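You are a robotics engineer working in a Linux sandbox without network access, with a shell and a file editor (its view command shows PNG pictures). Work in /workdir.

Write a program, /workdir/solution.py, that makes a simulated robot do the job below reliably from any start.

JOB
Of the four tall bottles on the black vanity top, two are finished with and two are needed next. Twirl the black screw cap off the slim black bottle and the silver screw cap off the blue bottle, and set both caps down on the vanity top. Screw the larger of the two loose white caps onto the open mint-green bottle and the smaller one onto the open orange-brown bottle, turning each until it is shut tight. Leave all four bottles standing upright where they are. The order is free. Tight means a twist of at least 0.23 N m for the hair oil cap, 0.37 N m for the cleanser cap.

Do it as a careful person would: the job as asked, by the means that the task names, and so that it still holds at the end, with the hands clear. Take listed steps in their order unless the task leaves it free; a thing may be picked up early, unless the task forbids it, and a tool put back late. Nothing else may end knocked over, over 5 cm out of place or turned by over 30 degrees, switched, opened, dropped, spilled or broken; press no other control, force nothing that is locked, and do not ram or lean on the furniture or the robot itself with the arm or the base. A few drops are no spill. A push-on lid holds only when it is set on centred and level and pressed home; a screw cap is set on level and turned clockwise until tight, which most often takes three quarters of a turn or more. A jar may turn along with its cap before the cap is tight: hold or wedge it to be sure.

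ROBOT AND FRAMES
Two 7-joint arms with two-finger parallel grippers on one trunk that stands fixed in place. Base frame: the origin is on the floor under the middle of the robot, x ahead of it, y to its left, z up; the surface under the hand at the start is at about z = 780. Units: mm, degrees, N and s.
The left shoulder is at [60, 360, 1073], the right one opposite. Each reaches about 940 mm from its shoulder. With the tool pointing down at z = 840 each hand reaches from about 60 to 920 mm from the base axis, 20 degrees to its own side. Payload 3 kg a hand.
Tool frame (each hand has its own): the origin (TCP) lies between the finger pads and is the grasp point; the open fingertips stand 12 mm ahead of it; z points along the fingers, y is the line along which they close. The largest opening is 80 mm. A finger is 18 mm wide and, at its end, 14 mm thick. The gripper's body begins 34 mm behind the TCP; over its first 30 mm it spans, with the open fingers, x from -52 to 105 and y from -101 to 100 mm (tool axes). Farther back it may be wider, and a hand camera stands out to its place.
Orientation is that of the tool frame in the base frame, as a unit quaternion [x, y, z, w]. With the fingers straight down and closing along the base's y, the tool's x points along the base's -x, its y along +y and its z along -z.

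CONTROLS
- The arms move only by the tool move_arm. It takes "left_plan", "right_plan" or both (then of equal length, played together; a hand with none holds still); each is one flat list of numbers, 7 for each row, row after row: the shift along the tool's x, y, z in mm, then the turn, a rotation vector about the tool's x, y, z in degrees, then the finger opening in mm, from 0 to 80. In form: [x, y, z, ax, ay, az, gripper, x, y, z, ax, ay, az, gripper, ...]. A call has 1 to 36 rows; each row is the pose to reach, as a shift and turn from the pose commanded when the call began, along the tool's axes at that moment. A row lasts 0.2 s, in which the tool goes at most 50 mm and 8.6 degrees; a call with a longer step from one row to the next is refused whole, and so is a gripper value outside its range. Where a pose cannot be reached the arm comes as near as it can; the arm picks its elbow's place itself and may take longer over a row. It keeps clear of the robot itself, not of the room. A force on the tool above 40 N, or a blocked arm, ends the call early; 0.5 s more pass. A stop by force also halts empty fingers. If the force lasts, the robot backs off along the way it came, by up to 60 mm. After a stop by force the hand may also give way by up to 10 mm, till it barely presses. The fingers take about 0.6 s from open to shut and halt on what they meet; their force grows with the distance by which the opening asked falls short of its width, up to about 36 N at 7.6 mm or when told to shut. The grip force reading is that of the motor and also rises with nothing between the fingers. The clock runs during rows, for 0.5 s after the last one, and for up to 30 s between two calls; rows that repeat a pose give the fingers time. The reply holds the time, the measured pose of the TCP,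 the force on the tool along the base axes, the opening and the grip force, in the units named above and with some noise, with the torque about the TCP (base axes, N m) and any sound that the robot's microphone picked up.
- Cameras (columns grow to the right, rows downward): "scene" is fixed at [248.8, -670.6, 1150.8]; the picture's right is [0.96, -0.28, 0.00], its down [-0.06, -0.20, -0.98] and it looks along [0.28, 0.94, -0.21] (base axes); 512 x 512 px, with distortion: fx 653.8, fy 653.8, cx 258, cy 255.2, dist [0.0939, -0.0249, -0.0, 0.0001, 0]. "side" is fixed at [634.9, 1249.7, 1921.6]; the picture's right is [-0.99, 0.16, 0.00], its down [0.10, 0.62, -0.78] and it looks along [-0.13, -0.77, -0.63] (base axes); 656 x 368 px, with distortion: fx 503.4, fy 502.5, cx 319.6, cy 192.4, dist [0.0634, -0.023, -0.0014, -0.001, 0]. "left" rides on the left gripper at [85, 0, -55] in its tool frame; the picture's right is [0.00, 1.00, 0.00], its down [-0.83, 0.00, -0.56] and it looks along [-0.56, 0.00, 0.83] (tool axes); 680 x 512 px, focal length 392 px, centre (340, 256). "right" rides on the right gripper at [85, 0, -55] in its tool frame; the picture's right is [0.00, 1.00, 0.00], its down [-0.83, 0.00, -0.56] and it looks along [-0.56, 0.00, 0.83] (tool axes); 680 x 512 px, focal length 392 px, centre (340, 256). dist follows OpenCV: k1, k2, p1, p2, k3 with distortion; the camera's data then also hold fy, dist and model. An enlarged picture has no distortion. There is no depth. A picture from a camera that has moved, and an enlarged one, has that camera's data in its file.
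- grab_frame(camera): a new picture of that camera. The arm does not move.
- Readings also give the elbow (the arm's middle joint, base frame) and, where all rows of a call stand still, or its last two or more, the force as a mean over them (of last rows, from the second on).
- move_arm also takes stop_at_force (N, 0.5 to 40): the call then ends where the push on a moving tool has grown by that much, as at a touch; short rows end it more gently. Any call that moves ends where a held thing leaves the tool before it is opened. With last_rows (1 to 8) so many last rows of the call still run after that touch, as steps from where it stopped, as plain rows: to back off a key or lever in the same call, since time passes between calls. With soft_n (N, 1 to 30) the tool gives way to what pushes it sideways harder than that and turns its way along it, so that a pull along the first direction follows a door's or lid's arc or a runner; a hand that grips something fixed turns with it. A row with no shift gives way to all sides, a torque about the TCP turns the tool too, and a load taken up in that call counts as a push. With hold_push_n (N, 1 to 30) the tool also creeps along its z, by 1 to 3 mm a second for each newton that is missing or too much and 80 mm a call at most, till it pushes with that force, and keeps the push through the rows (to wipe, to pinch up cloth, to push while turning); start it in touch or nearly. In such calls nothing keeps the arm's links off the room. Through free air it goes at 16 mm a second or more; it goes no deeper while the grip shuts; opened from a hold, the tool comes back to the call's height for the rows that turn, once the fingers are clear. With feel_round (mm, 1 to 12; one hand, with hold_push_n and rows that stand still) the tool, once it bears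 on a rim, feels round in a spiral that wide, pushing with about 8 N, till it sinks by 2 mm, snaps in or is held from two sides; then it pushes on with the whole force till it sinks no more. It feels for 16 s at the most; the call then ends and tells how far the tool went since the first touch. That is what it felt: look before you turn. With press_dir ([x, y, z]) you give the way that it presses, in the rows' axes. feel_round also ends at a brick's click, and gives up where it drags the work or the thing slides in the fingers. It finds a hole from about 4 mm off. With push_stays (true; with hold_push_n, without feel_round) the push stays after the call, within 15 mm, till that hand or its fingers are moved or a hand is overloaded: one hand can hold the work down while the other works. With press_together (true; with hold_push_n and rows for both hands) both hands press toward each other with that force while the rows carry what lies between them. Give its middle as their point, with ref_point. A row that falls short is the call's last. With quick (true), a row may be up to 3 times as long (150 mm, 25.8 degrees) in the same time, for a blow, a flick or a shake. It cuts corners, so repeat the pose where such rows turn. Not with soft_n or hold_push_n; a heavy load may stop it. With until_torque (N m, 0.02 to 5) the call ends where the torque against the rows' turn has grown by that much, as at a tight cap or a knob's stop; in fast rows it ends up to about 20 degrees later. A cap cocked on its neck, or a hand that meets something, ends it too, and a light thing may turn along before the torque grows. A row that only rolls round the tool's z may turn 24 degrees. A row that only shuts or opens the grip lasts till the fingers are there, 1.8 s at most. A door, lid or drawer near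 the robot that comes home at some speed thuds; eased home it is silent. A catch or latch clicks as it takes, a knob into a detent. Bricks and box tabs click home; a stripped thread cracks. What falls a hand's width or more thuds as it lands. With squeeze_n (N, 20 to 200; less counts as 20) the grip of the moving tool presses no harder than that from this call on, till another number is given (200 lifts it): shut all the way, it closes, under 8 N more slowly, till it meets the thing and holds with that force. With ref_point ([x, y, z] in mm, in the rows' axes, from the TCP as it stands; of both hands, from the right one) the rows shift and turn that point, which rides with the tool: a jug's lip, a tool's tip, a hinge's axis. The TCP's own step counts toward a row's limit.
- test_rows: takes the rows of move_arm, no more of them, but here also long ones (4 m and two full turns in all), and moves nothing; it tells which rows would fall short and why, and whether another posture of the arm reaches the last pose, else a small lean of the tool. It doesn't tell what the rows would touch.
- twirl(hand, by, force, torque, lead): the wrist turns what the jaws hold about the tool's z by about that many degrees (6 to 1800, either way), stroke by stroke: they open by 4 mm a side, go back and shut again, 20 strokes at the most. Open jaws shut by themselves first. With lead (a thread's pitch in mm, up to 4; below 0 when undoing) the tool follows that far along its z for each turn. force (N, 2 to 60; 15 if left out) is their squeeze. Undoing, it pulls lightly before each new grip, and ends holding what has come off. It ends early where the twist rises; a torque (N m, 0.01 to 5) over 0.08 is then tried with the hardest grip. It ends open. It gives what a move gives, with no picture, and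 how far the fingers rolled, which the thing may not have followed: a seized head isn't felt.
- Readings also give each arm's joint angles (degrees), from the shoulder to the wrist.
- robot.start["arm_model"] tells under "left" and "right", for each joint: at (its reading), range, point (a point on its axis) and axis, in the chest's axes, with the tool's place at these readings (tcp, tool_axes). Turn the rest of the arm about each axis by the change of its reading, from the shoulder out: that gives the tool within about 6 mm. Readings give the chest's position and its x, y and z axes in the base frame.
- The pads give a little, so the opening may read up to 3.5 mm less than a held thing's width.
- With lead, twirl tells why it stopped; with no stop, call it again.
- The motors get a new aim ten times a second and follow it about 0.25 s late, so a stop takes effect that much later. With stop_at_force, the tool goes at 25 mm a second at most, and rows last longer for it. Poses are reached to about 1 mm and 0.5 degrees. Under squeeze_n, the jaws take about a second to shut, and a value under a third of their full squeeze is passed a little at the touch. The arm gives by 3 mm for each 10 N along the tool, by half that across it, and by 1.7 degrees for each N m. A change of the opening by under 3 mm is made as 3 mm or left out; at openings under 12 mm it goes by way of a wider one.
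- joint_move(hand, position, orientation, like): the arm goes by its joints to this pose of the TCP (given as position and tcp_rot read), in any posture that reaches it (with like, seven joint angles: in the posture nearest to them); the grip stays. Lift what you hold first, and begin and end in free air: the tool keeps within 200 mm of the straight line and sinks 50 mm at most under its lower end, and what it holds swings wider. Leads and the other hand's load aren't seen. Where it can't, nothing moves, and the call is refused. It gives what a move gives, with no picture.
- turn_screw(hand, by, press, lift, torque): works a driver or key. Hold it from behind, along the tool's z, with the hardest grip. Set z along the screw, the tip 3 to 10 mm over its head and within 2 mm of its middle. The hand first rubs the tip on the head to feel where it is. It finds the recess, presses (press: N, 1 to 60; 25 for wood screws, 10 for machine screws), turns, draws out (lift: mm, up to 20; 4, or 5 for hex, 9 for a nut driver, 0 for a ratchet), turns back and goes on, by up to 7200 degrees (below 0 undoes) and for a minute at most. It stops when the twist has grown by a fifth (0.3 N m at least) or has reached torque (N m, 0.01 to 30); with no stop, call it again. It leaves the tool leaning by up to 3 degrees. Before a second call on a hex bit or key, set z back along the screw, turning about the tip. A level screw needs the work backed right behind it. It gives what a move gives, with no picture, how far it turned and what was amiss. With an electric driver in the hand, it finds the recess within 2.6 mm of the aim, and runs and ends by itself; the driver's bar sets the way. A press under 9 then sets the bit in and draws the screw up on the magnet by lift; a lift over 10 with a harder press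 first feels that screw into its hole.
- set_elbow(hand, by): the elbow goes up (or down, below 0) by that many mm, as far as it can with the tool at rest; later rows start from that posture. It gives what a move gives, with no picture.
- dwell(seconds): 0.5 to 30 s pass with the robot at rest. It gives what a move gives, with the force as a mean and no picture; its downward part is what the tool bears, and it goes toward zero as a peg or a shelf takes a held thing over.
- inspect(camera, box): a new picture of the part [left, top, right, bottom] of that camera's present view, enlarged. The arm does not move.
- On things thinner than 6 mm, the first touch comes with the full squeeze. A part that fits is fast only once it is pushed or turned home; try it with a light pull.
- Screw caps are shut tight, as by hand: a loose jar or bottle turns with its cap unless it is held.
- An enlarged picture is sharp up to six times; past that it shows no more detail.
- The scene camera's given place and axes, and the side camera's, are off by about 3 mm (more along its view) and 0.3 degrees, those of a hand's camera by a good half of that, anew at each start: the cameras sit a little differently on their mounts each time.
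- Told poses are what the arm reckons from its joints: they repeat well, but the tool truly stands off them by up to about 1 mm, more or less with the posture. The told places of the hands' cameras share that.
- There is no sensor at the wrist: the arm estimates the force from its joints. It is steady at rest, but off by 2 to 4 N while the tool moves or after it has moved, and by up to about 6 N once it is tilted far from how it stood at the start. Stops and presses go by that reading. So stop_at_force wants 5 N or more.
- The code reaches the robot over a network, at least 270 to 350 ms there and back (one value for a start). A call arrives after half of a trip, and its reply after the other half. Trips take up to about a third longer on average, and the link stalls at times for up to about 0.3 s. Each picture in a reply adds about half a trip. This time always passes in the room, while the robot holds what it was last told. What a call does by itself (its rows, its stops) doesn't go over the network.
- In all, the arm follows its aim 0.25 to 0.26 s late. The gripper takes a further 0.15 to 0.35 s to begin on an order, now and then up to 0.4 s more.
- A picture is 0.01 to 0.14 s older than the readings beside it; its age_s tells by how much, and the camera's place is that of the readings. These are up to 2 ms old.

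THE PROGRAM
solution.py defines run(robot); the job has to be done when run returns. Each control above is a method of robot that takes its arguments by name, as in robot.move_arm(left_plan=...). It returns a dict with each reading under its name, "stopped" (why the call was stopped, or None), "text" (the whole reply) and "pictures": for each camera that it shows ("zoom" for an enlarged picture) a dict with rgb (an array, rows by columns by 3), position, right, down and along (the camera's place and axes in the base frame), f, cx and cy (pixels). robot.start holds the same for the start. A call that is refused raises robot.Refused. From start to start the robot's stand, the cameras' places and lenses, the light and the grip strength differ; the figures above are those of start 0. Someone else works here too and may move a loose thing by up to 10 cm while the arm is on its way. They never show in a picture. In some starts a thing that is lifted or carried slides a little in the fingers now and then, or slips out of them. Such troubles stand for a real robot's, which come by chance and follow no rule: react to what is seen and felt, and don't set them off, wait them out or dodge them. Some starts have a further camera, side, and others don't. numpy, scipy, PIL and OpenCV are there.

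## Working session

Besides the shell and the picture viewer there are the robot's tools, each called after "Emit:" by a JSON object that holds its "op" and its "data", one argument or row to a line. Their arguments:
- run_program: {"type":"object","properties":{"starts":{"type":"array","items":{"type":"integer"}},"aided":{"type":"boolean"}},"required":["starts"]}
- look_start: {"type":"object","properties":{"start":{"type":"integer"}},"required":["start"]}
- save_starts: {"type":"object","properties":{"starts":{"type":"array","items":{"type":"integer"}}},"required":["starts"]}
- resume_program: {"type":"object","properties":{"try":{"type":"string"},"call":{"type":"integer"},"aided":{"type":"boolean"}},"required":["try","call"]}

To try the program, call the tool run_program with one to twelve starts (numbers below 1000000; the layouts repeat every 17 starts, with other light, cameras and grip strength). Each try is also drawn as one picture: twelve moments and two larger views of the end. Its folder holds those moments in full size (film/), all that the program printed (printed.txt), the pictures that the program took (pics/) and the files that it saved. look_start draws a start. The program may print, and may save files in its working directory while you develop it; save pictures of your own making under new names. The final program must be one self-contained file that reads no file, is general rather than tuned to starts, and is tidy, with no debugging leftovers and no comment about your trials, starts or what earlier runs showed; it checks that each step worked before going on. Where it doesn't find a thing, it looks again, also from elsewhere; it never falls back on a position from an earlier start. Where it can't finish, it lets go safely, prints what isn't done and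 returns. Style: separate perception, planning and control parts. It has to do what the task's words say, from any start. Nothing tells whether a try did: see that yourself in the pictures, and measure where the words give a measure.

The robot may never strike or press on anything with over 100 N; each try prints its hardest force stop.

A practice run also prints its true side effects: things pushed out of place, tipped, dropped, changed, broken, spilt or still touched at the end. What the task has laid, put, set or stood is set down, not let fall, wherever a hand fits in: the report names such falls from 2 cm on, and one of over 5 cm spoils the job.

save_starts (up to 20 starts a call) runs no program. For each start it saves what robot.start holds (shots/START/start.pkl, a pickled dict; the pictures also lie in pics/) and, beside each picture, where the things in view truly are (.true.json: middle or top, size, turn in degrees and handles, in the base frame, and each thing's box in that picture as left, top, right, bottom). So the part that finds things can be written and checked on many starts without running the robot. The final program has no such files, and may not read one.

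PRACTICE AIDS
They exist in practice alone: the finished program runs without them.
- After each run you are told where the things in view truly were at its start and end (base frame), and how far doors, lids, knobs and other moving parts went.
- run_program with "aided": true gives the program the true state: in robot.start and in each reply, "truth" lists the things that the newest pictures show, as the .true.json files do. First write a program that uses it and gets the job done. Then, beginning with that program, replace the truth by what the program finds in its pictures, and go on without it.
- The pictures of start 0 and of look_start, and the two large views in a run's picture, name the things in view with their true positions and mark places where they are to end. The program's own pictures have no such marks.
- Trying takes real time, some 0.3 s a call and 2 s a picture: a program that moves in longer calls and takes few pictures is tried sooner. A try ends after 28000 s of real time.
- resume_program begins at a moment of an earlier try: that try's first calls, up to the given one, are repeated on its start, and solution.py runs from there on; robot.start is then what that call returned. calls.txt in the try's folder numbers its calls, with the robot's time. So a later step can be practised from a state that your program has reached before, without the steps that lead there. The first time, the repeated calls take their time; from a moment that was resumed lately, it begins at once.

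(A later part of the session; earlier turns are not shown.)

View /workdir/v/a.png

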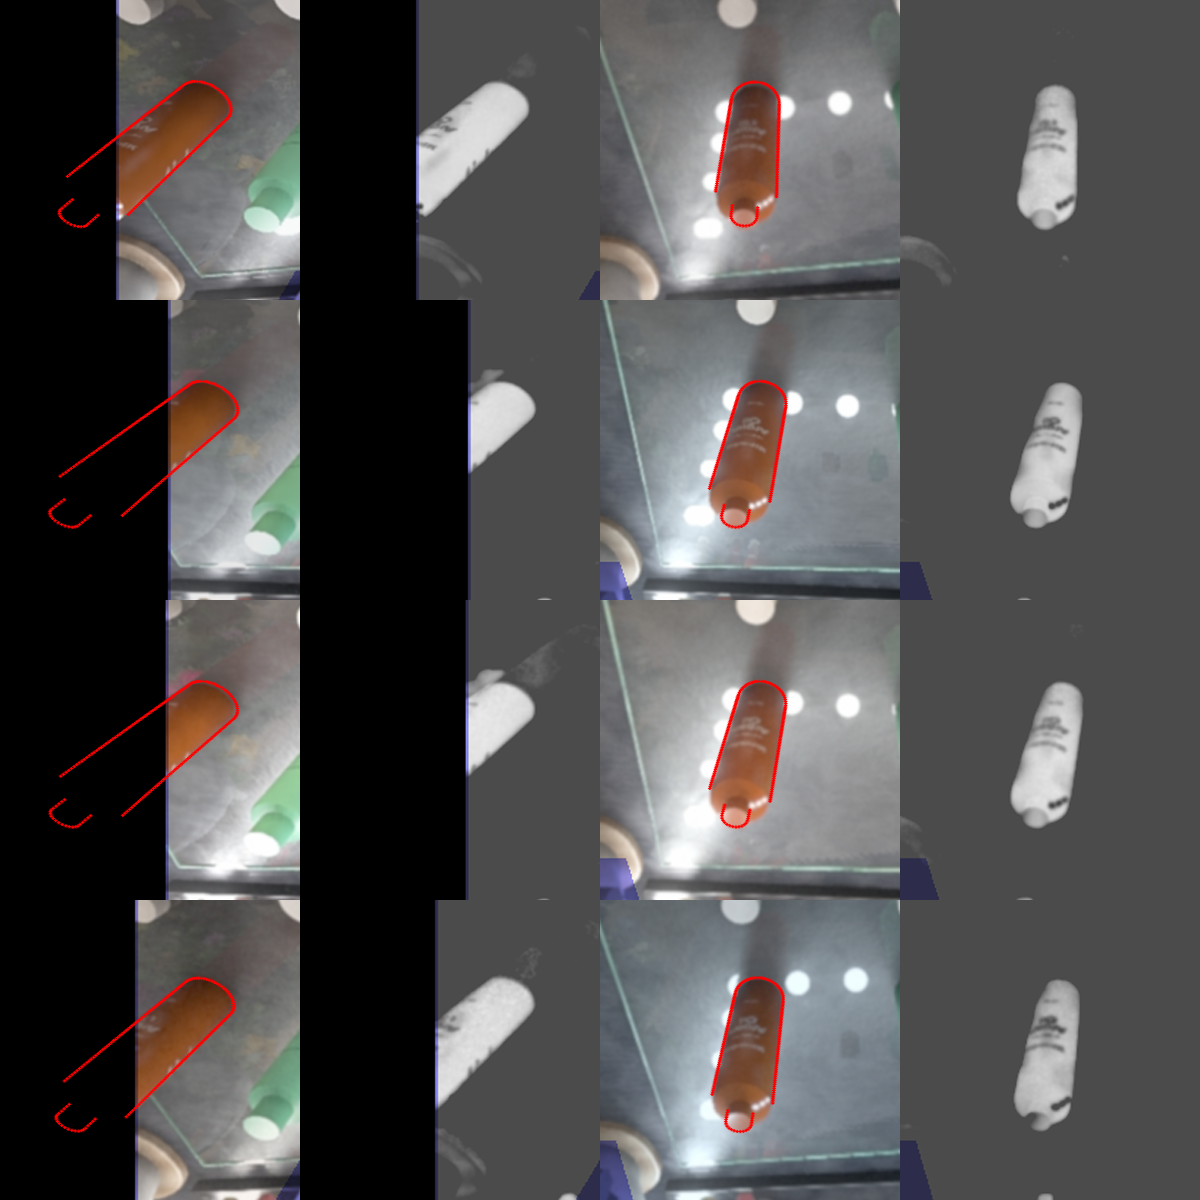

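```bash
cd /workdir/dev && wc -l p0_head.py p1_perc.py p1b_perc.py p2_plan.py p3_ctrl.py p4_job.py build.py && cat build.py p0_head.py p1_perc.py
```

```text
   83 p0_head.py
  287 p1_perc.py
  173 p1b_perc.py
  136 p2_plan.py
  144 p3_ctrl.py
  467 p4_job.py
    6 build.py
 1296 total
import sys,re
src=''.join(open('/workdir/dev/'+f).read() for f in ['p0_head.py','p1_perc.py','p1b_perc.py','p2_plan.py','p3_ctrl.py','p4_job.py'])
if 'final' in sys.argv: src=''.join(l for l in src.splitlines(True) if not l.rstrip().endswith('#D'))
else: src+='\n\n'+open('/workdir/dev/pD.py').read()+''.join('\n'+open('/workdir/dev/'+f).read() for f in sys.argv[1:] if f.endswith('.py'))
compile(src,'solution.py','exec')
open('/workdir/solution.py','w').write(src); print(len(src.splitlines()),'lines')
"""Uncap two bottles on a vanity top and screw the loose white caps onto two others.

One hand holds a bottle from the front while the other works on its cap from above.
The parts are: things, perception, planning, control, and the job itself.
Units are mm, degrees, N and N m; places are in the robot's base frame.
"""
import copy
from dataclasses import dataclass

import cv2
import numpy as np
from scipy.spatial.transform import Rotation

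UP = np.array([0.0, 0.0, 1.0])
HANDS = ("left", "right")


class Setback(Exception):
    """A step did not work out, so the job has to look again."""


# ------------------------------------------------------------------ things

TOP_Z = 785.0  # the glass plate that covers the vanity top
WORK_MIDDLE, WORK_HALF = (590.0, 0.0), (240.0, 460.0)  # the part of the top that both arms reach
CHAMFER = 1.0  # of the caps' tops and the bottles' shoulders
ROOM_IN_FRONT = 88.0  # a cap this far in front of the row of bottles still stands well on the plate
ROOM_BEHIND = 175.0  # farther behind the row of bottles stand the mirror and other things
ROOM_ASIDE = 310.0  # the plate ends this far to either side of the row's middle
STRAY = 115.0  # a thing that someone has moved is no farther than this from its place


@dataclass(frozen=True)
class Cap:
    name: str
    colour: str
    radius: float
    height: float


@dataclass(frozen=True)
class Bottle:
    """Heights are above the foot; cap_rim is that of the cap's lower rim when it is shut."""
    name: str
    colour: str
    radius: float
    shoulder: float
    neck_radius: float
    neck_foot: float
    height: float
    cap: Cap
    cap_rim: float
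    twist: float = 0.0  # the least twist that counts as tight


BLACK = Bottle("black bottle", "black", 15.5, 131, 7.8, 134, 152, Cap("black cap", "black", 12.9, 25), 135)
BLUE = Bottle("blue bottle", "blue", 18.5, 112, 10.5, 114, 132, Cap("silver cap", "silver", 17.5, 30), 114)
GREEN = Bottle("green bottle", "green", 17.7, 137, 10.0, 138, 156, Cap("large white cap", "white", 16.5, 28), 138, 0.37)
ORANGE = Bottle("orange bottle", "orange", 20.0, 126, 8.1, 130, 142, Cap("small white cap", "white", 13.5, 16.2), 131, 0.23)
TO_CLOSE = (GREEN, ORANGE)
TO_OPEN = (BLACK, BLUE)
BOTTLES = TO_OPEN + TO_CLOSE


def unit(v):
    return v / np.maximum(np.linalg.norm(v, axis=-1, keepdims=True), 1e-9)


def at_height(place, z):
    return np.array([place[0], place[1], z], float)


def heading(yaw):
    """The level unit vector (or vectors) at this angle from the base's x."""
    yaw = np.radians(yaw)
    return np.stack([np.cos(yaw), np.sin(yaw), np.zeros_like(yaw)], -1)


def gap(a, b):
    """The level distance between two places."""
    return float(np.hypot(a[0] - b[0], a[1] - b[1]))


# -------------------------------------------------------------- perception

SEEN = 0.5  # a thing counts as seen when this share of its outline shows
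SURE = 0.6  # from this share on it is not sought elsewhere
UNMISTAKABLE = 0.75  # up to this share, a lamp mirrored in the glass may look like a white cap
GLIMPSED = 0.3  # enough for a thing that a hand is known to hold
HELD_MARGIN = 7.0  # a held thing hides this much of each pad


@dataclass(frozen=True)
class Part:
    """A cylinder of a thing, from low to high along the thing's axis; a disc where the two are equal.

    The cue tells its edge from the ground: a colour, or "plain" for an edge that may be light or dark.
    """
    cue: str
    radius: float
    low: float
    high: float
    low_rim: bool = True
    high_rim: bool = True


def cap_shape(cap, middle=0.0, by_colour=True):
    """A cap with its middle at this height, its closed face toward the axis' end."""
    low, high = middle - cap.height / 2, middle + cap.height / 2 - CHAMFER
    return [Part("plain", cap.radius, low, high),
            Part("white" if by_colour and cap.colour == "white" else "plain", cap.radius - CHAMFER / 3, high, high)]


def head_shape(bottle, capped):
    """The cap on a bottle, or its bare neck, about the bottle's foot."""
    if capped:
        return cap_shape(bottle.cap, bottle.cap_rim + bottle.cap.height / 2)
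    return [Part("plain", bottle.neck_radius, bottle.neck_foot + 2, bottle.height, low_rim=False),
            Part("plain", bottle.neck_radius, bottle.height, bottle.height)]


def top_shape(bottle, capped):
    """What is seen of a held bottle from above."""
    if capped:
        return head_shape(bottle, capped)
    return [Part("plain", bottle.radius, bottle.shoulder - 35, bottle.shoulder - 10, low_rim=False, high_rim=False),
            Part("plain", bottle.radius - CHAMFER, bottle.shoulder, bottle.shoulder, low_rim=False),
            Part("plain", bottle.neck_radius, bottle.height, bottle.height)]


def body_shape(bottle):
    return [Part(bottle.colour, bottle.radius, 1, bottle.shoulder - 3, high_rim=False)]


def bottle_shape(bottle, capped):
    """A bottle about its foot."""
    return body_shape(bottle) + head_shape(bottle, capped)[:1]


class View:
    """A hand camera's picture, with what the hand's own fingers hide left out."""

    def __init__(self, picture, tcp, axes, opening, mount):
        self.rgb = cv2.GaussianBlur(np.asarray(picture["rgb"], np.float32), (0, 0), 0.8)
        self.told_eye = np.asarray(picture["position"], float)
        self.told_frame = np.array([picture["right"], picture["down"], picture["along"]], float)
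        self.focus = float(picture["f"])
        self.middle = np.array([picture["cx"], picture["cy"]]) - 0.5
        self.tcp, self.axes = tcp, axes
        self.remount(mount)
        self.maps = {}
        self.open = np.zeros(self.rgb.shape[:2], np.uint8)
        self.open[2:-2, 2:-2] = 1
        inner = opening / 2 + (HELD_MARGIN if opening < 40 else 0)
        for side in (-1, 1):
            tip = [(x, side * (inner + y), z) for x in (-11, 11) for y in (-1, 15) for z in (-12, 13)]
            stem = [(x, side * (inner + y), z) for x in (-12, 12) for y, z in ((5, -8), (16, -8), (5, -45), (30, -45))]
            for corners in (tip, stem):
                self.hide(tcp + np.array(corners) @ axes.T)

    def remount(self, mount):
        """Correct the camera's told pose by a shift and a turn (six values, tool axes)."""
        self.mount = np.array(mount, float)
        self.eye = self.told_eye + self.axes @ self.mount[:3]
        self.frame = Rotation.from_rotvec(self.axes @ self.mount[3:], degrees=True).apply(self.told_frame)

    def copy(self):
        twin = copy.copy(self)
        twin.open = self.open.copy()
        return twin

    def hide(self, corners):
        """Leave out the convex body with these corners."""
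        pixels = np.clip(self.project(corners), -5000, 5000)
        cv2.fillConvexPoly(self.open, cv2.convexHull(np.round(pixels).astype(np.int32)), 0)

    def hide_upright(self, foot, radius, height):
        ring = foot + radius * heading(np.arange(0, 360, 30))
        self.hide(np.vstack([ring, ring + height * UP]))

    def project(self, points):
        local = (points - self.eye) @ self.frame.T
        return self.middle + self.focus * local[..., :2] / np.maximum(local[..., 2:], 1.0)

    def scale(self, points):
        """Pixels to the mm at these points."""
        return self.focus / np.maximum((points - self.eye) @ self.frame[2], 30)

    def likeness(self, cue):
        """A map that falls by 1 or more across the edge of a thing with this cue; the plain one is in colour."""
        if cue not in self.maps:
            red, green, blue = cv2.split(self.rgb)
            if cue == "green":
                value = np.clip((green - np.maximum(red, blue)) / (green + 20), 0, 0.22) / 0.11
            elif cue == "blue":
                value = np.clip((blue - np.maximum(red, green)) / (blue + 20), 0, 0.5) / 0.22
            elif cue == "orange":
                value = np.clip((red - np.maximum(green, blue)) / (red + 20), 0.1, 0.55) / 0.2
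            elif cue == "white":
                value = np.log(self.rgb.min(2) + 15) / 0.3
            elif cue == "black":
                value = -np.log(self.rgb.max(2) + 10) / 0.3
            else:
                value = np.log(self.rgb + 15) / 0.35
            self.maps[cue] = value.astype(np.float32)
        return self.maps[cue]

    def grain(self, blur):
        """Two maps of how clearly the edges round each pixel run one way: cosine and sine of twice their angle."""
        if blur not in self.maps:
            bright = self.likeness("plain")
            dx, dy = (cv2.Sobel(bright, cv2.CV_32F, *order, scale=0.125) for order in ((1, 0), (0, 1)))
            xx, yy, xy = (cv2.GaussianBlur(a.sum(2), (0, 0), blur) for a in (dx * dx, dy * dy, dx * dy))
            total = xx + yy + np.median(xx + yy) + 0.004
            self.maps[blur] = (xx - yy) / total, 2 * xy / total
        return self.maps[blur]

    @staticmethod
    def read(image, pixels, blend=cv2.INTER_LINEAR):
        flat = pixels.reshape(-1, 2).astype(np.float32)
        padded = np.vstack([flat, np.zeros((-len(flat) % 1024, 2), np.float32)]).reshape(-1, 1024, 2)
        values = cv2.remap(image, padded, None, blend).reshape(-1, *image.shape[2:])
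        return values[:len(flat)].reshape(pixels.shape[:-1] + image.shape[2:])

    def shows(self, pixels):
        return self.read(self.open, pixels, cv2.INTER_NEAREST) > 0

    def drop(self, cue, inside, outside):
        """How far the likeness falls from inside to outside."""
        likeness = self.likeness(cue)
        fall = self.read(likeness, inside) - self.read(likeness, outside)
        return np.linalg.norm(fall, axis=-1) if cue == "plain" else fall

    def support(self, cue, pixels, normals, reach):
        """How well (up to 1) the picture bears out an edge at each pixel, give or take reach pixels."""
        if cue != "plain":
            return np.clip(self.drop(cue, pixels - reach * normals, pixels + reach * normals), -0.5, 1)
        cosine, sine = self.grain(int(np.clip(round(0.5 * np.median(reach)), 1, 4)))
        x, y = normals[..., 0], normals[..., 1]
        return self.read(cosine, pixels) * (x * x - y * y) + self.read(sine, pixels) * 2 * x * y


def outline(view, part, origins, axis, spacing):
    """Pixels on a cylinder's outline for each origin, their outward normals, and the length each stands for."""
    origins = np.atleast_2d(origins)[:, None]
    to_eye = view.eye - origins
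    along = (to_eye @ axis)[..., None]
    across = to_eye - along * axis
    front = unit(across + 1e-6)
    side = np.cross(axis, front)
    graze = np.arccos(np.minimum(part.radius / np.maximum(np.linalg.norm(across, axis=-1, keepdims=True), 1e-6), 1))

    def spread(length):
        count = max(2, int(round(length / spacing)))
        return ((np.arange(count) + 0.5) / count)[None, :, None]

    points, strides = [], []
    if part.high > part.low:
        heights = part.low + (part.high - part.low) * spread(part.high - part.low)
        for sign in (-1, 1):
            points.append(origins + part.radius * (np.cos(graze) * front + sign * np.sin(graze) * side) + heights * axis)
            strides.append(np.broadcast_to(axis * (part.high - part.low) / heights.size, points[-1].shape))
    for shown, height, face_seen in ((part.low_rim, part.low, along < part.low),
                                     (part.high_rim, part.high, along >= part.high)):
        if shown:
            share = 2 * spread(np.pi * part.radius) - 1
            half_arc = np.where(face_seen, np.pi - graze, graze)
            angle = np.pi * face_seen + half_arc * share
            points.append(origins + part.radius * (np.cos(angle) * front + np.sin(angle) * side) + height * axis)
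            strides.append((np.cos(angle) * side - np.sin(angle) * front) * part.radius * 2 * half_arc / share.size)
    points, strides = np.concatenate(points, 1), np.concatenate(strides, 1)
    pixels = view.project(points)
    tangents = (view.project(points + 0.01 * strides) - pixels) / 0.01
    normals = unit(tangents)[..., ::-1] * [1, -1]
    outward = pixels - view.project(origins + (part.low + part.high) / 2 * axis)
    return pixels, normals * np.sign((normals * outward).sum(-1, keepdims=True)), np.linalg.norm(tangents, axis=-1)


def match(views, shape, origins, axis, slack):
    """For each origin, the share of the shape's outline that the views show as an edge, within slack mm."""
    total, weight = np.zeros(len(origins)), np.zeros(len(origins))
    for view in views:
        whole, seen, borne_out = 1e-6, 1e-6, 0.0
        for part in shape:
            pixels, normals, lengths = outline(view, part, origins, axis, 0.45 * part.radius)
            scale = view.scale(origins + (part.low + part.high) / 2 * axis)
            reach = np.maximum(slack * scale, 2)[:, None, None]
            lengths = np.minimum(lengths, part.radius * scale[:, None])
            shown = lengths * (view.shows(pixels - reach * normals) & view.shows(pixels + reach * normals))
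            whole += lengths.sum(1)
            seen += shown.sum(1)
            borne_out += (shown * view.support(part.cue, pixels, normals, reach)).sum(1)
        trust = np.clip((seen / whole - 0.3) / 0.5, 0, 1)
        total += trust * borne_out / seen
        weight += trust
    return total / np.maximum(weight, 0.6)


def edge_offsets(view, part, pixels, normals, reach):
    """Where the nearest clear edge lies along each normal (pixels), and how clear it is (0 to 1)."""
    steps = np.arange(-reach, reach + 0.01, 0.5)
    line = pixels[:, None] + steps[None, :, None] * normals[:, None]
    inside, outside = line - 1.5 * normals[:, None], line + 1.5 * normals[:, None]
    fall = view.drop(part.cue, inside, outside)
    best = np.argmax(np.sqrt(np.maximum(fall, 0)) * np.exp(-0.5 * (steps / reach) ** 2), 1)
    contrast = np.linalg.norm(view.read(view.rgb, inside) - view.read(view.rgb, outside), axis=-1)
    contrast *= np.abs(steps - steps[best, None]) <= 2.5
    mass = np.maximum(contrast - 0.6 * contrast.max(1, keepdims=True), 0)
    return (mass @ steps) / np.maximum(mass.sum(1), 1e-6), np.clip(fall.max(1) / 0.6, 0, 1)


def fit(views, shape, pose_of, values, slack, doubt=5.0, swell_doubt=1.0):
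    """Adjust the values until the shape at pose_of(values) = (origin, axis) lies on the views' edges.

    The doubt is how far each value may well be off at first, the swell's how many pixels the shape's size may.
    """
    first = np.append(values, 0.0)
    values = first.copy()
    stiffness = np.diag(4 / np.append(np.broadcast_to(doubt, len(first) - 1), swell_doubt) ** 2)
    pairs = [(view, part) for view in views for part in shape]

    def trace(trial):
        origin, axis = pose_of(trial[:-1])
        outlines = [outline(view, part, origin, axis, 0.1 * part.radius) for view, part in pairs]
        return [((pixels + trial[-1] * normals)[0], normals[0], lengths[0]) for pixels, normals, lengths in outlines]

    for width in slack * np.array([1, 1, 0.6, 0.4, 0.25, 0.25]):
        moved = [trace(values + 0.05 * step) for step in np.eye(len(values))]
        origin, axis = pose_of(values[:-1])
        normal_matrix, pull = stiffness.copy(), stiffness @ (first - values)
        for index, (pixels, normals, lengths) in enumerate(trace(values)):
            view, part = pairs[index]
            seen = view.shows(pixels - 3 * normals) & view.shows(pixels + 3 * normals)
            if seen.sum() < 8:
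                continue
            reach = np.ceil(max(2.5, width * view.scale(origin + part.high * axis)))
            offset, clear = edge_offsets(view, part, pixels[seen], normals[seen], reach)
            slopes = np.stack([((m[index][0] - pixels) * normals).sum(1)[seen] / 0.05 for m in moved])
            weighted = slopes * clear * np.minimum(lengths[seen] / 3, 1) / (1 + (offset / (0.4 * reach)) ** 2)
            normal_matrix += weighted @ slopes.T
            pull += weighted @ offset
        values += np.linalg.solve(normal_matrix, pull)
    return values[:-1]


def quality(views, shape, origin, axis=UP):
    return float(match(views, shape, origin[None], axis, 2.0)[0])


def grid(middle, half_x, half_y, step):
    xs, ys = np.meshgrid(np.arange(-half_x, half_x + 0.1, step), np.arange(-half_y, half_y + 0.1, step))
    return np.stack([xs.ravel(), ys.ravel(), np.zeros(xs.size)], 1) + middle


def search(views, shape, origins):
    """The best place for the upright shape at or near one of these origins: (origin, quality)."""
    scores = np.concatenate([match(views, shape, chunk, UP, 3.5)
                             for chunk in np.array_split(origins, len(origins) // 3000 + 1)])
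    found = []
    for _ in range(5):
        peak = origins[np.argmax(scores)]
        scores[np.linalg.norm(origins - peak, axis=1) < 7] = -1
        close = grid(peak, 4, 4, 1.0)
        fine = match(views, shape, close, UP, 1.5)
        found.append((fine.max(), close[np.argmax(fine)]))
    best = max(found, key=lambda item: item[0])[1]
    origin = at_height(fit(views, shape, lambda v: (at_height(v, best[2]), UP), best[:2], 2.0), best[2])
    return origin, quality(views, shape, origin)
```

```bash
cd /workdir/dev && cat p1b_perc.py p2_plan.py
```

```text
def is_capped(views, bottle, foot, believed):
    """Whether a bottle has its cap on: as believed, unless the views clearly show otherwise."""
    same, other = (quality(views, head_shape(bottle, state), foot) for state in (believed, not believed))
    log("is_capped", bottle.name, believed, same, other)  #D
    return believed != (other > max(same + 0.2, GLIMPSED))


def fit_mount(views, shape, origin, shift_doubt, turn_doubt):
    """A standing thing's place and the camera's mount, from one hand's views of it at several yaws."""
    def pose_of(values):
        for view in views:
            view.remount(values[2:])
        return at_height(values, origin[2]), UP

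    values = np.r_[origin[:2], views[0].mount]
    doubt = [10] * 2 + [shift_doubt] * 3 + [turn_doubt] * 3
    values = fit(views, shape, pose_of, values, 2 + 2 * shift_doubt, doubt, swell_doubt=2.0)
    origin, _ = pose_of(values)
    return origin, values[2:], min(quality([view], shape, origin) for view in views)


def tilted(tilt):
    """The way that a held cap's closed face points (tool axes) when it is turned about the pads' line."""
    return np.array([np.sin(np.radians(tilt)), 0, -np.cos(np.radians(tilt))])


def cap_in_hand(view, cap, expected):
    """A held cap's middle (tool axes) and tilt as four values, or None where the picture doesn't show it."""
    def pose_of(values):
        return view.tcp + view.axes @ values[:3], view.axes @ tilted(values[3])

    shape = cap_shape(cap, by_colour=False)
    found = []
    for half, turns in ((3.75, [0]), (10, range(-18, 19, 6))):
        shifts = np.vstack([grid(0, half, half, 1.25)[:, [0, 2, 1]] + (0, aside, 0) for aside in (-1.2, 0, 1.2)])
        origins = pose_of(expected)[0] + shifts @ view.axes.T
        scores = [match([view], shape, origins, view.axes @ tilted(expected[3] + turn), 1.0) for turn in turns]
        turn, shift = np.unravel_index(np.argmax(scores), np.shape(scores))
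        values = expected + np.append(shifts[shift], turns[turn])
        for slack in (1.5, 0.8):
            values = fit([view], shape, pose_of, values, slack, swell_doubt=0.01)
        origin, axis = pose_of(values)
        found.append((match([view], shape, origin[None], axis, 1.0)[0], values))
    (near_score, near), (wide_score, wide) = found
    log("in_hand", cap.name, near, near_score, wide, wide_score, truth_in_hand(view, cap))  #D
    score, values = (wide_score, wide) if wide_score > near_score + 0.08 else (near_score, near)
    return values if score > SEEN else None


class Grip:
    """How a carried cap lies between the pads: its middle (tool axes) and its tilt."""

    def __init__(self, bottle, middle, lean):
        self.bottle, self.cap = bottle, bottle.cap
        self.middle, self.tilt = middle, lean
        self.lean = lean  # that of the hand when it took the cap

    def read(self, views):
        """See how the cap lies now; changes of depth and tilt too small to trust count as none."""
        before = np.append(self.middle, self.tilt)
        seen = [values for values in (cap_in_hand(view, self.cap, before) for view in views) if values is not None]
        if seen:
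            latest = np.mean([values for values in seen if np.abs(values - seen[-1]).max() < 2], 0)
            now = np.where(np.abs(latest - before) > (0, np.inf, 2.5, 3), latest, before)
            self.middle, self.tilt = now[:3], now[3]


def cap_on_neck(views, bottle, foot):
    """How far a cap stands above its shut height and how far it leans, or None where it isn't seen."""
    def pose_of(values):
        return foot + values[:3] + (bottle.cap_rim + bottle.cap.height / 2) * UP, unit(np.r_[np.radians(values[3:]), 1])

    shape = cap_shape(bottle.cap)
    shifts = np.vstack([grid(rise * UP, 4, 4, 1) for rise in range(-2, 16)])
    values = [*shifts[np.argmax(match(views, shape, pose_of(np.zeros(5))[0] + shifts, UP, 1.5))], 0, 0]
    values = fit(views, shape, pose_of, values, 2.0)
    score = quality(views, shape, *pose_of(values))
    log("on_neck", bottle.name, values, score, truth_of(bottle.cap))  #D
    return (values[2], np.hypot(*values[3:])) if score > SEEN else None


class Scene:
    """What is known of the vanity top."""

    def __init__(self):
        self.feet = {}  # of the bottles
        self.capped = {bottle: bottle in TO_OPEN for bottle in BOTTLES}
        self.middles = {}  # of the loose caps
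        self.bumps = []  # places where a cap met something unseen on its way down
        self.row_middle, self.facing = None, 0.0

    def loose_caps(self):
        """The caps that are off their bottles; each comes before those for which it might be mistaken."""
        caps = [bottle.cap for bottle in BOTTLES if not self.capped[bottle]]
        return sorted(caps, key=lambda cap: (cap.colour != "white", cap.radius))

    def height(self, bottle):
        return bottle.cap_rim + bottle.cap.height if self.capped[bottle] else bottle.height

    def in_row_axes(self, places):
        """How far places are behind the row of bottles, and how far to the left of its middle."""
        return ((places - self.row_middle) @ heading(self.facing + turn) for turn in (0, 90))

    def front_spot(self, aside):
        """A place on the line in front of the bottles where loose caps stand."""
        return self.row_middle - ROOM_IN_FRONT * heading(self.facing) + aside * heading(self.facing + 90)

    def round_the_row(self, places):
        """Those of these places that lie in the free room round the row of bottles, once that is known."""
        if self.row_middle is None:
            return places
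        behind, aside = self.in_row_axes(places)
        return places[(behind > -ROOM_IN_FRONT - STRAY) & (behind < STRAY) & (np.abs(aside) < ROOM_ASIDE)]

    def locate(self, views, shape, last_place, height=TOP_Z, needed=SEEN):
        """Where a thing stands, sought ever farther from its last place if it has one; None where it doesn't show."""
        areas = [] if last_place is None else [(grid(last_place, 4, 4, 4), SURE), (grid(last_place, 132, 132, 4), needed)]
        for area, least in areas + [(grid(at_height(WORK_MIDDLE, height), *WORK_HALF, 4), needed)]:
            origins = self.round_the_row(area)
            if len(origins):
                origin, score = search(views, shape, origins)
                log("locate", len(origins), origin, score)  #D
                if score > least:
                    return origin
        return None

    def forget(self, things):
        for thing in things:
            self.feet.pop(thing, None)
            self.middles.pop(thing, None)

    def read(self, views, found):
        """Add what these views from above show to the set of things found; returns those still missing."""
        found.update([bottle for bottle in BOTTLES if bottle not in found and self.read_bottle(views, bottle)])
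        self.forget([bottle.cap for bottle in BOTTLES if self.capped[bottle]])
        if self.row_middle is None and len(self.feet) == len(BOTTLES):
            feet = np.array(list(self.feet.values()))
            self.row_middle = feet.mean(0)
            along = np.linalg.svd(feet - self.row_middle)[2][0]
            self.facing = float(np.degrees(np.arctan(-along[0] / along[1])))
        if self.row_middle is not None:
            found.update([cap for cap in self.loose_caps() if cap not in found and self.read_cap(views, cap)])
        return [thing for thing in (*BOTTLES, *self.loose_caps()) if thing not in found]

    def read_bottle(self, views, bottle):
        """Find a bottle, and see whether its cap is on; tells whether it was found."""
        foot = self.locate(views, bottle_shape(bottle, self.capped[bottle]), self.feet.get(bottle))
        if foot is None:
            return False
        if bottle in self.feet:
            self.capped[bottle] = is_capped(views, bottle, foot, self.capped[bottle])
        self.feet[bottle] = foot
        log("bottle", bottle.name, error_of(bottle, foot))  #D
        return True

    def read_cap(self, views, cap):
        """Find a loose cap among the other things; tells whether it was found."""
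        views = [view.copy() for view in views]
        for view in views:
            for bottle, foot in self.feet.items():
                view.hide_upright(foot, bottle.radius + 2, self.height(bottle) + 2)
            for other, place in self.middles.items():
                if other != cap:
                    view.hide_upright(at_height(place, TOP_Z), other.radius, other.height)
        needed = UNMISTAKABLE if cap.colour == "white" else SEEN
        middle = self.locate(views, cap_shape(cap), self.middles.get(cap), TOP_Z + cap.height / 2, needed)
        if middle is None:
            return False
        self.middles[cap] = middle
        log("cap", cap.name, error_of(cap, middle))  #D
        return True


# ---------------------------------------------------------------- planning

FINGER_REACH = 12.0  # the fingertips stand this far ahead of the TCP
BODY_BEHIND = 34.0
CAMERA_OUT = 105.0
FLANGE_OUT = 52.0
GRIP_DEPTH = 2.0  # of the TCP under a cap's top: only the pads' front halves bear, and these let go cleanly
LEANS = (0, -20, 30, 45)  # below 0 the camera's side goes down


def from_above(yaw, lean=0.0):
    """Tool axes with the fingers down and, at yaw 0, the camera toward the robot."""
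    return Rotation.from_euler("ZY", [yaw, 180 + lean], degrees=True).as_matrix()


def from_front(yaw):
    """Tool axes with the fingers level along this yaw and the camera on top."""
    return from_above(yaw + 180, 90)


def hand_boxes(opening):
    """The hand as boxes in the tool's axes: (lowest corner, highest corner) for each."""
    half = opening / 2
    return np.array([[(-9, -half - 15, -10), (9, half + 15, FINGER_REACH)],
                     [(-11, -half - 30, -BODY_BEHIND), (11, half + 30, -10)],
                     [(-FLANGE_OUT, -101, -130), (FLANGE_OUT, 101, -BODY_BEHIND)],
                     [(0, -30, -110), (CAMERA_OUT, 30, -BODY_BEHIND)],
                     [(-FLANGE_OUT, -70, -260), (70, 70, -130)]], float)


def lowest_point(axes, opening):
    """How far the hand reaches below its TCP."""
    return float(-(hand_boxes(opening) * axes[2]).min(1).sum(1).min())


def column(foot, radius, height):
    """Points on the wall of an upright cylinder."""
    ring = at_height(foot, TOP_Z) + radius * heading(np.arange(0, 360, 22.5))
    return np.vstack([ring + rise * UP for rise in np.linspace(0, height, int(height / 10) + 2)])


def obstacles(scene, but):
    """Points on all the known things but one, and on the bound of the room behind the bottles."""
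    points = [column(foot, bottle.radius, scene.height(bottle)) for bottle, foot in scene.feet.items() if bottle != but]
    points += [column(middle, cap.radius, cap.height) for cap, middle in scene.middles.items() if cap != but]
    points += [column(place, 20, 30) for place in scene.bumps]
    for aside in np.arange(-500, 501, 25):
        behind = ROOM_BEHIND if abs(aside) < ROOM_ASIDE else STRAY
        bound = scene.row_middle + behind * heading(scene.facing) + aside * heading(scene.facing + 90)
        points.append(bound + np.arange(0, 400, 25)[:, None] * UP)
    return np.vstack(points)


def clearance(place, axes, opening, points):
    local = ((points - place) @ axes)[:, None]
    boxes = hand_boxes(opening)
    return float(np.linalg.norm(np.maximum(np.maximum(boxes[:, 0] - local, local - boxes[:, 1]), 0), axis=2).min())


def pick_opening(cap):
    return 2 * cap.radius + 24


def turning_opening(cap):
    """Wide enough to clear the cap, and narrow enough to pass the holding hand's camera."""
    return 2 * cap.radius + 10


def turning_height(bottle):
    """The height of the TCP that grips the shut cap."""
    return TOP_Z + bottle.cap_rim + bottle.cap.height - GRIP_DEPTH


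def holding_height(bottle):
    """The height of the holding hand: its flange over the top, its camera under the turning hand."""
    under_hand = turning_height(bottle) + BODY_BEHIND - CAMERA_OUT - 10
    return float(np.clip(under_hand, TOP_Z + FLANGE_OUT + 8, TOP_Z + 75))


def lane_clearance(scene, bottle, yaw, points):
    """The room left to a hand that comes up to a bottle along this yaw."""
    place = at_height(scene.feet[bottle], holding_height(bottle))
    return min(clearance(place - back * heading(yaw), from_front(yaw), 80, points) for back in (0, 50, 100))


def plan_hold(scene, bottle):
    """The yaw along which a hand comes up to a bottle."""
    points = obstacles(scene, bottle)
    for turn in sorted(range(-45, 46, 5), key=abs):
        if lane_clearance(scene, bottle, scene.facing + turn, points) > 4:
            return scene.facing + turn
    raise Setback(f"there is no room to hold the {bottle.name}")


def free_yaws(scene, outward):
    """The yaws that a hand's wrist allows, those facing the row first."""
    return [scene.facing - outward * turn for turn in sorted(range(-60, 211, 15), key=abs)]


def plan_pick(scene, cap, outward):
    """The TCP's place, the yaw and the lean for taking a loose cap; upright wherever there is room."""
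    points = obstacles(scene, cap)
    opening = pick_opening(cap)
    for lean in LEANS:
        height = TOP_Z + max(cap.height - GRIP_DEPTH, lowest_point(from_above(0, lean), opening) + 2)
        place = at_height(scene.middles[cap], height)
        for margin in (12, 5):
            for yaw in free_yaws(scene, outward):
                if clearance(place, from_above(yaw, lean), opening, points) > margin:
                    return place, yaw, lean
    raise Setback(f"there is no room to take the {cap.name}")


def plan_set_down(scene, held, outward, to_hold):
    """The TCP's place and axes that stand a held cap near its bottle, if possible out of the way to those still to hold."""
    bottle, cap, lean = held.bottle, held.cap, held.lean
    points = obstacles(scene, cap)
    _, own = scene.in_row_axes(scene.feet[bottle])

    def blocked_lanes(spot):
        return sum(lane_clearance(scene, other, scene.facing, column(spot, cap.radius, cap.height)) < 6 for other in to_hold)

    spots = [scene.front_spot(own + shift) for shift in sorted(range(-300, 301, 10), key=abs) if abs(own + shift) < 260]
    for spot in sorted(spots, key=blocked_lanes):
        if clearance(at_height(spot, TOP_Z + 14), from_above(scene.facing), 70, points) < 8:
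            continue
        for yaw in free_yaws(scene, outward):
            axes = from_above(yaw, lean)
            upness = abs((axes @ tilted(held.tilt))[2])
            rise = upness * cap.height / 2 + np.sqrt(max(1 - upness ** 2, 0)) * cap.radius
            place = at_height(spot, TOP_Z + rise) - axes @ held.middle
            if clearance(place, axes, pick_opening(cap), points) > 8:
                return place, axes
    raise Setback(f"there is no room to set down the {cap.name}")
```

```bash
cd /workdir/dev && cat p3_ctrl.py
```

```text
# ----------------------------------------------------------------- control

WRIST_MIDDLE = -45.0  # the middle of the last joint's range
TRAVEL_Z = 1005.0  # a hand pointing down, and a cap in it, pass over the bottles at this height
STAND_BY = (520.0, 320.0, 1130.0)  # the left hand's; the right one's is its mirror image
STAND_OFF = 320.0  # a waiting hand keeps this far to the side of the working one


def turn_matrix(rotation_vector):
    return Rotation.from_rotvec(rotation_vector, degrees=True).as_matrix()


def turn_vector(matrix):
    return Rotation.from_matrix(matrix).as_rotvec(degrees=True)


class Arm:
    """One arm, with its gripper and its camera."""

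    def __init__(self, robot, side, readings):
        self.robot, self.side, self.readings = robot, side, readings
        self.outward = 1 if side == "left" else -1
        self.mount = np.zeros(6)
        self.width = 80.0
        self.level = False

    def reading(self, name):
        return np.array(self.readings[f"{self.side}_{name}"], float)

    @property
    def place(self):
        return self.reading("position")

    @property
    def axes(self):
        return Rotation.from_quat(self.reading("tcp_rot")).as_matrix()

    @property
    def opening(self):
        return float(self.reading("opening"))

    def grips(self, radius):
        """Whether the shut jaws rest on a thing of this radius."""
        return self.width == 0 and -4.5 < self.opening - 2 * radius < 2

    def call(self, control, **arguments):
        try:
            reply = getattr(self.robot, control)(**arguments)
        except self.robot.Refused as refusal:
            raise Setback(f"{control} was refused: {refusal}") from refusal
        self.readings.update({name: value for name, value in reply.items() if name.startswith(HANDS)})
        log_call(self, control, arguments, reply)  #D
        return reply

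    def look(self):
        picture = self.call("grab_frame", camera=self.side)["pictures"][self.side]
        return View(picture, self.place, self.axes, self.opening, self.mount)

    def play(self, rows, **options):
        """Run rows of shift and turn at the present opening; returns why they were stopped, or None."""
        plan = [float(value) for row in rows for value in (*row, self.width)]
        return self.call("move_arm", **{f"{self.side}_plan": plan}, **options)["stopped"]

    def path(self, place, axes, step):
        """Poses on the straight way to this one; the wrist rolls the way round that its range allows."""
        start, start_axes = self.place, self.axes
        turn = start_axes.T @ axes
        _, _, sine, cosine = Rotation.from_matrix(turn).as_quat()
        roll = np.degrees(2 * np.arctan2(sine, cosine))
        roll += 360 * np.round((self.outward * (self.reading("joint angles")[6] - WRIST_MIDDLE) - roll) / 360)
        swing = turn_vector(turn @ turn_matrix(-roll * UP))
        count = int(max(np.linalg.norm(place - start) / step, np.hypot(np.linalg.norm(swing), roll) / 7.5)) + 1
        return [(start + share * (place - start), start_axes @ turn_matrix(share * swing) @ turn_matrix(share * roll * UP))
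                for share in np.arange(1, count + 1) / count]

    def move(self, place, axes=None, step=35.0, **options):
        """Go straight toward a pose; returns why the arm was stopped, or None."""
        poses = self.path(np.array(place, float), self.axes if axes is None else axes, step)
        for leg in np.array_split(np.arange(len(poses)), (len(poses) + 21) // 22):
            start, start_axes = self.place, self.axes
            rows = [(*((poses[i][0] - start) @ start_axes), *turn_vector(start_axes.T @ poses[i][1])) for i in leg]
            stopped = self.play(rows, **options)
            if stopped:
                return stopped
        return None

    def go(self, place, axes=None, step=35.0):
        """Go straight to a pose, which has to be reached."""
        axes = self.axes if axes is None else axes
        for _ in range(2):
            stopped = self.move(place, axes, step)
            if stopped:
                raise Setback(f"the {self.side} arm was stopped: {stopped}")
            if np.linalg.norm(self.place - place) < 3 and np.linalg.norm(turn_vector(self.axes.T @ axes)) < 2.5:
                return
            if np.linalg.norm(self.reading("ft_force")) > 12:
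                break
        raise Setback(f"the {self.side} arm did not reach its pose")

    def feel(self, place, force=6.0, step=3.0):
        """Go slowly to this place, or until something resists; tells whether something did."""
        return self.move(place, step=step, stop_at_force=force) is not None

    def rise(self):
        """Go straight up to the travel height, gently at first."""
        height = TRAVEL_Z + lowest_point(self.axes, 80) - FINGER_REACH
        if self.place[2] < height - 45:
            self.go(self.place + 30 * UP, step=10.0)
        if self.place[2] < height - 5:
            self.go(at_height(self.place, height), step=25.0)

    def open(self, width):
        self.width = float(width)
        self.play([np.zeros(6)])

    def shut(self):
        self.width = 0.0
        self.play([np.zeros(6)] * 4, squeeze_n=200)

    def twirl(self, by, **options):
        reply = self.call("twirl", hand=self.side, by=by, **options)
        self.width = 0.0 if self.reading("grasp_force") > 5 else self.opening
        return reply

    def roll(self, by):
        """Roll by a few degrees and come to rest."""
        self.play([(0, 0, 0, 0, 0, by)] * 4)

    def stand_by(self, level, clear_of=None):
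        """Wait high on the arm's own side, fingers level or down, well off the other hand and the place it is bound for."""
        others = [self.readings[f"{hand}_position"] for hand in HANDS if hand != self.side]
        nearest = max(self.outward * other[1] for other in others + [clear_of] if other is not None)
        aside = np.clip(nearest + STAND_OFF - STAND_BY[1], 0, 220)
        place = (STAND_BY + aside * np.array([0.3 if level or self.level else -0.3, 1, 0])) * (1, self.outward, 1)
        postures = {False: from_above(0), True: from_front(45 * self.outward)}
        if np.linalg.norm(self.place - place) > 20 or level != self.level:
            self.go(place, postures[self.level])
        if level != self.level:
            swung = turn_matrix(self.outward * 90 * unit(np.array([1.0, 0, -1]))) @ from_above(0)
            self.go(place, turn_matrix(self.outward * 22 * UP) @ swung)
            self.level = level
            self.go(place, postures[level])
```

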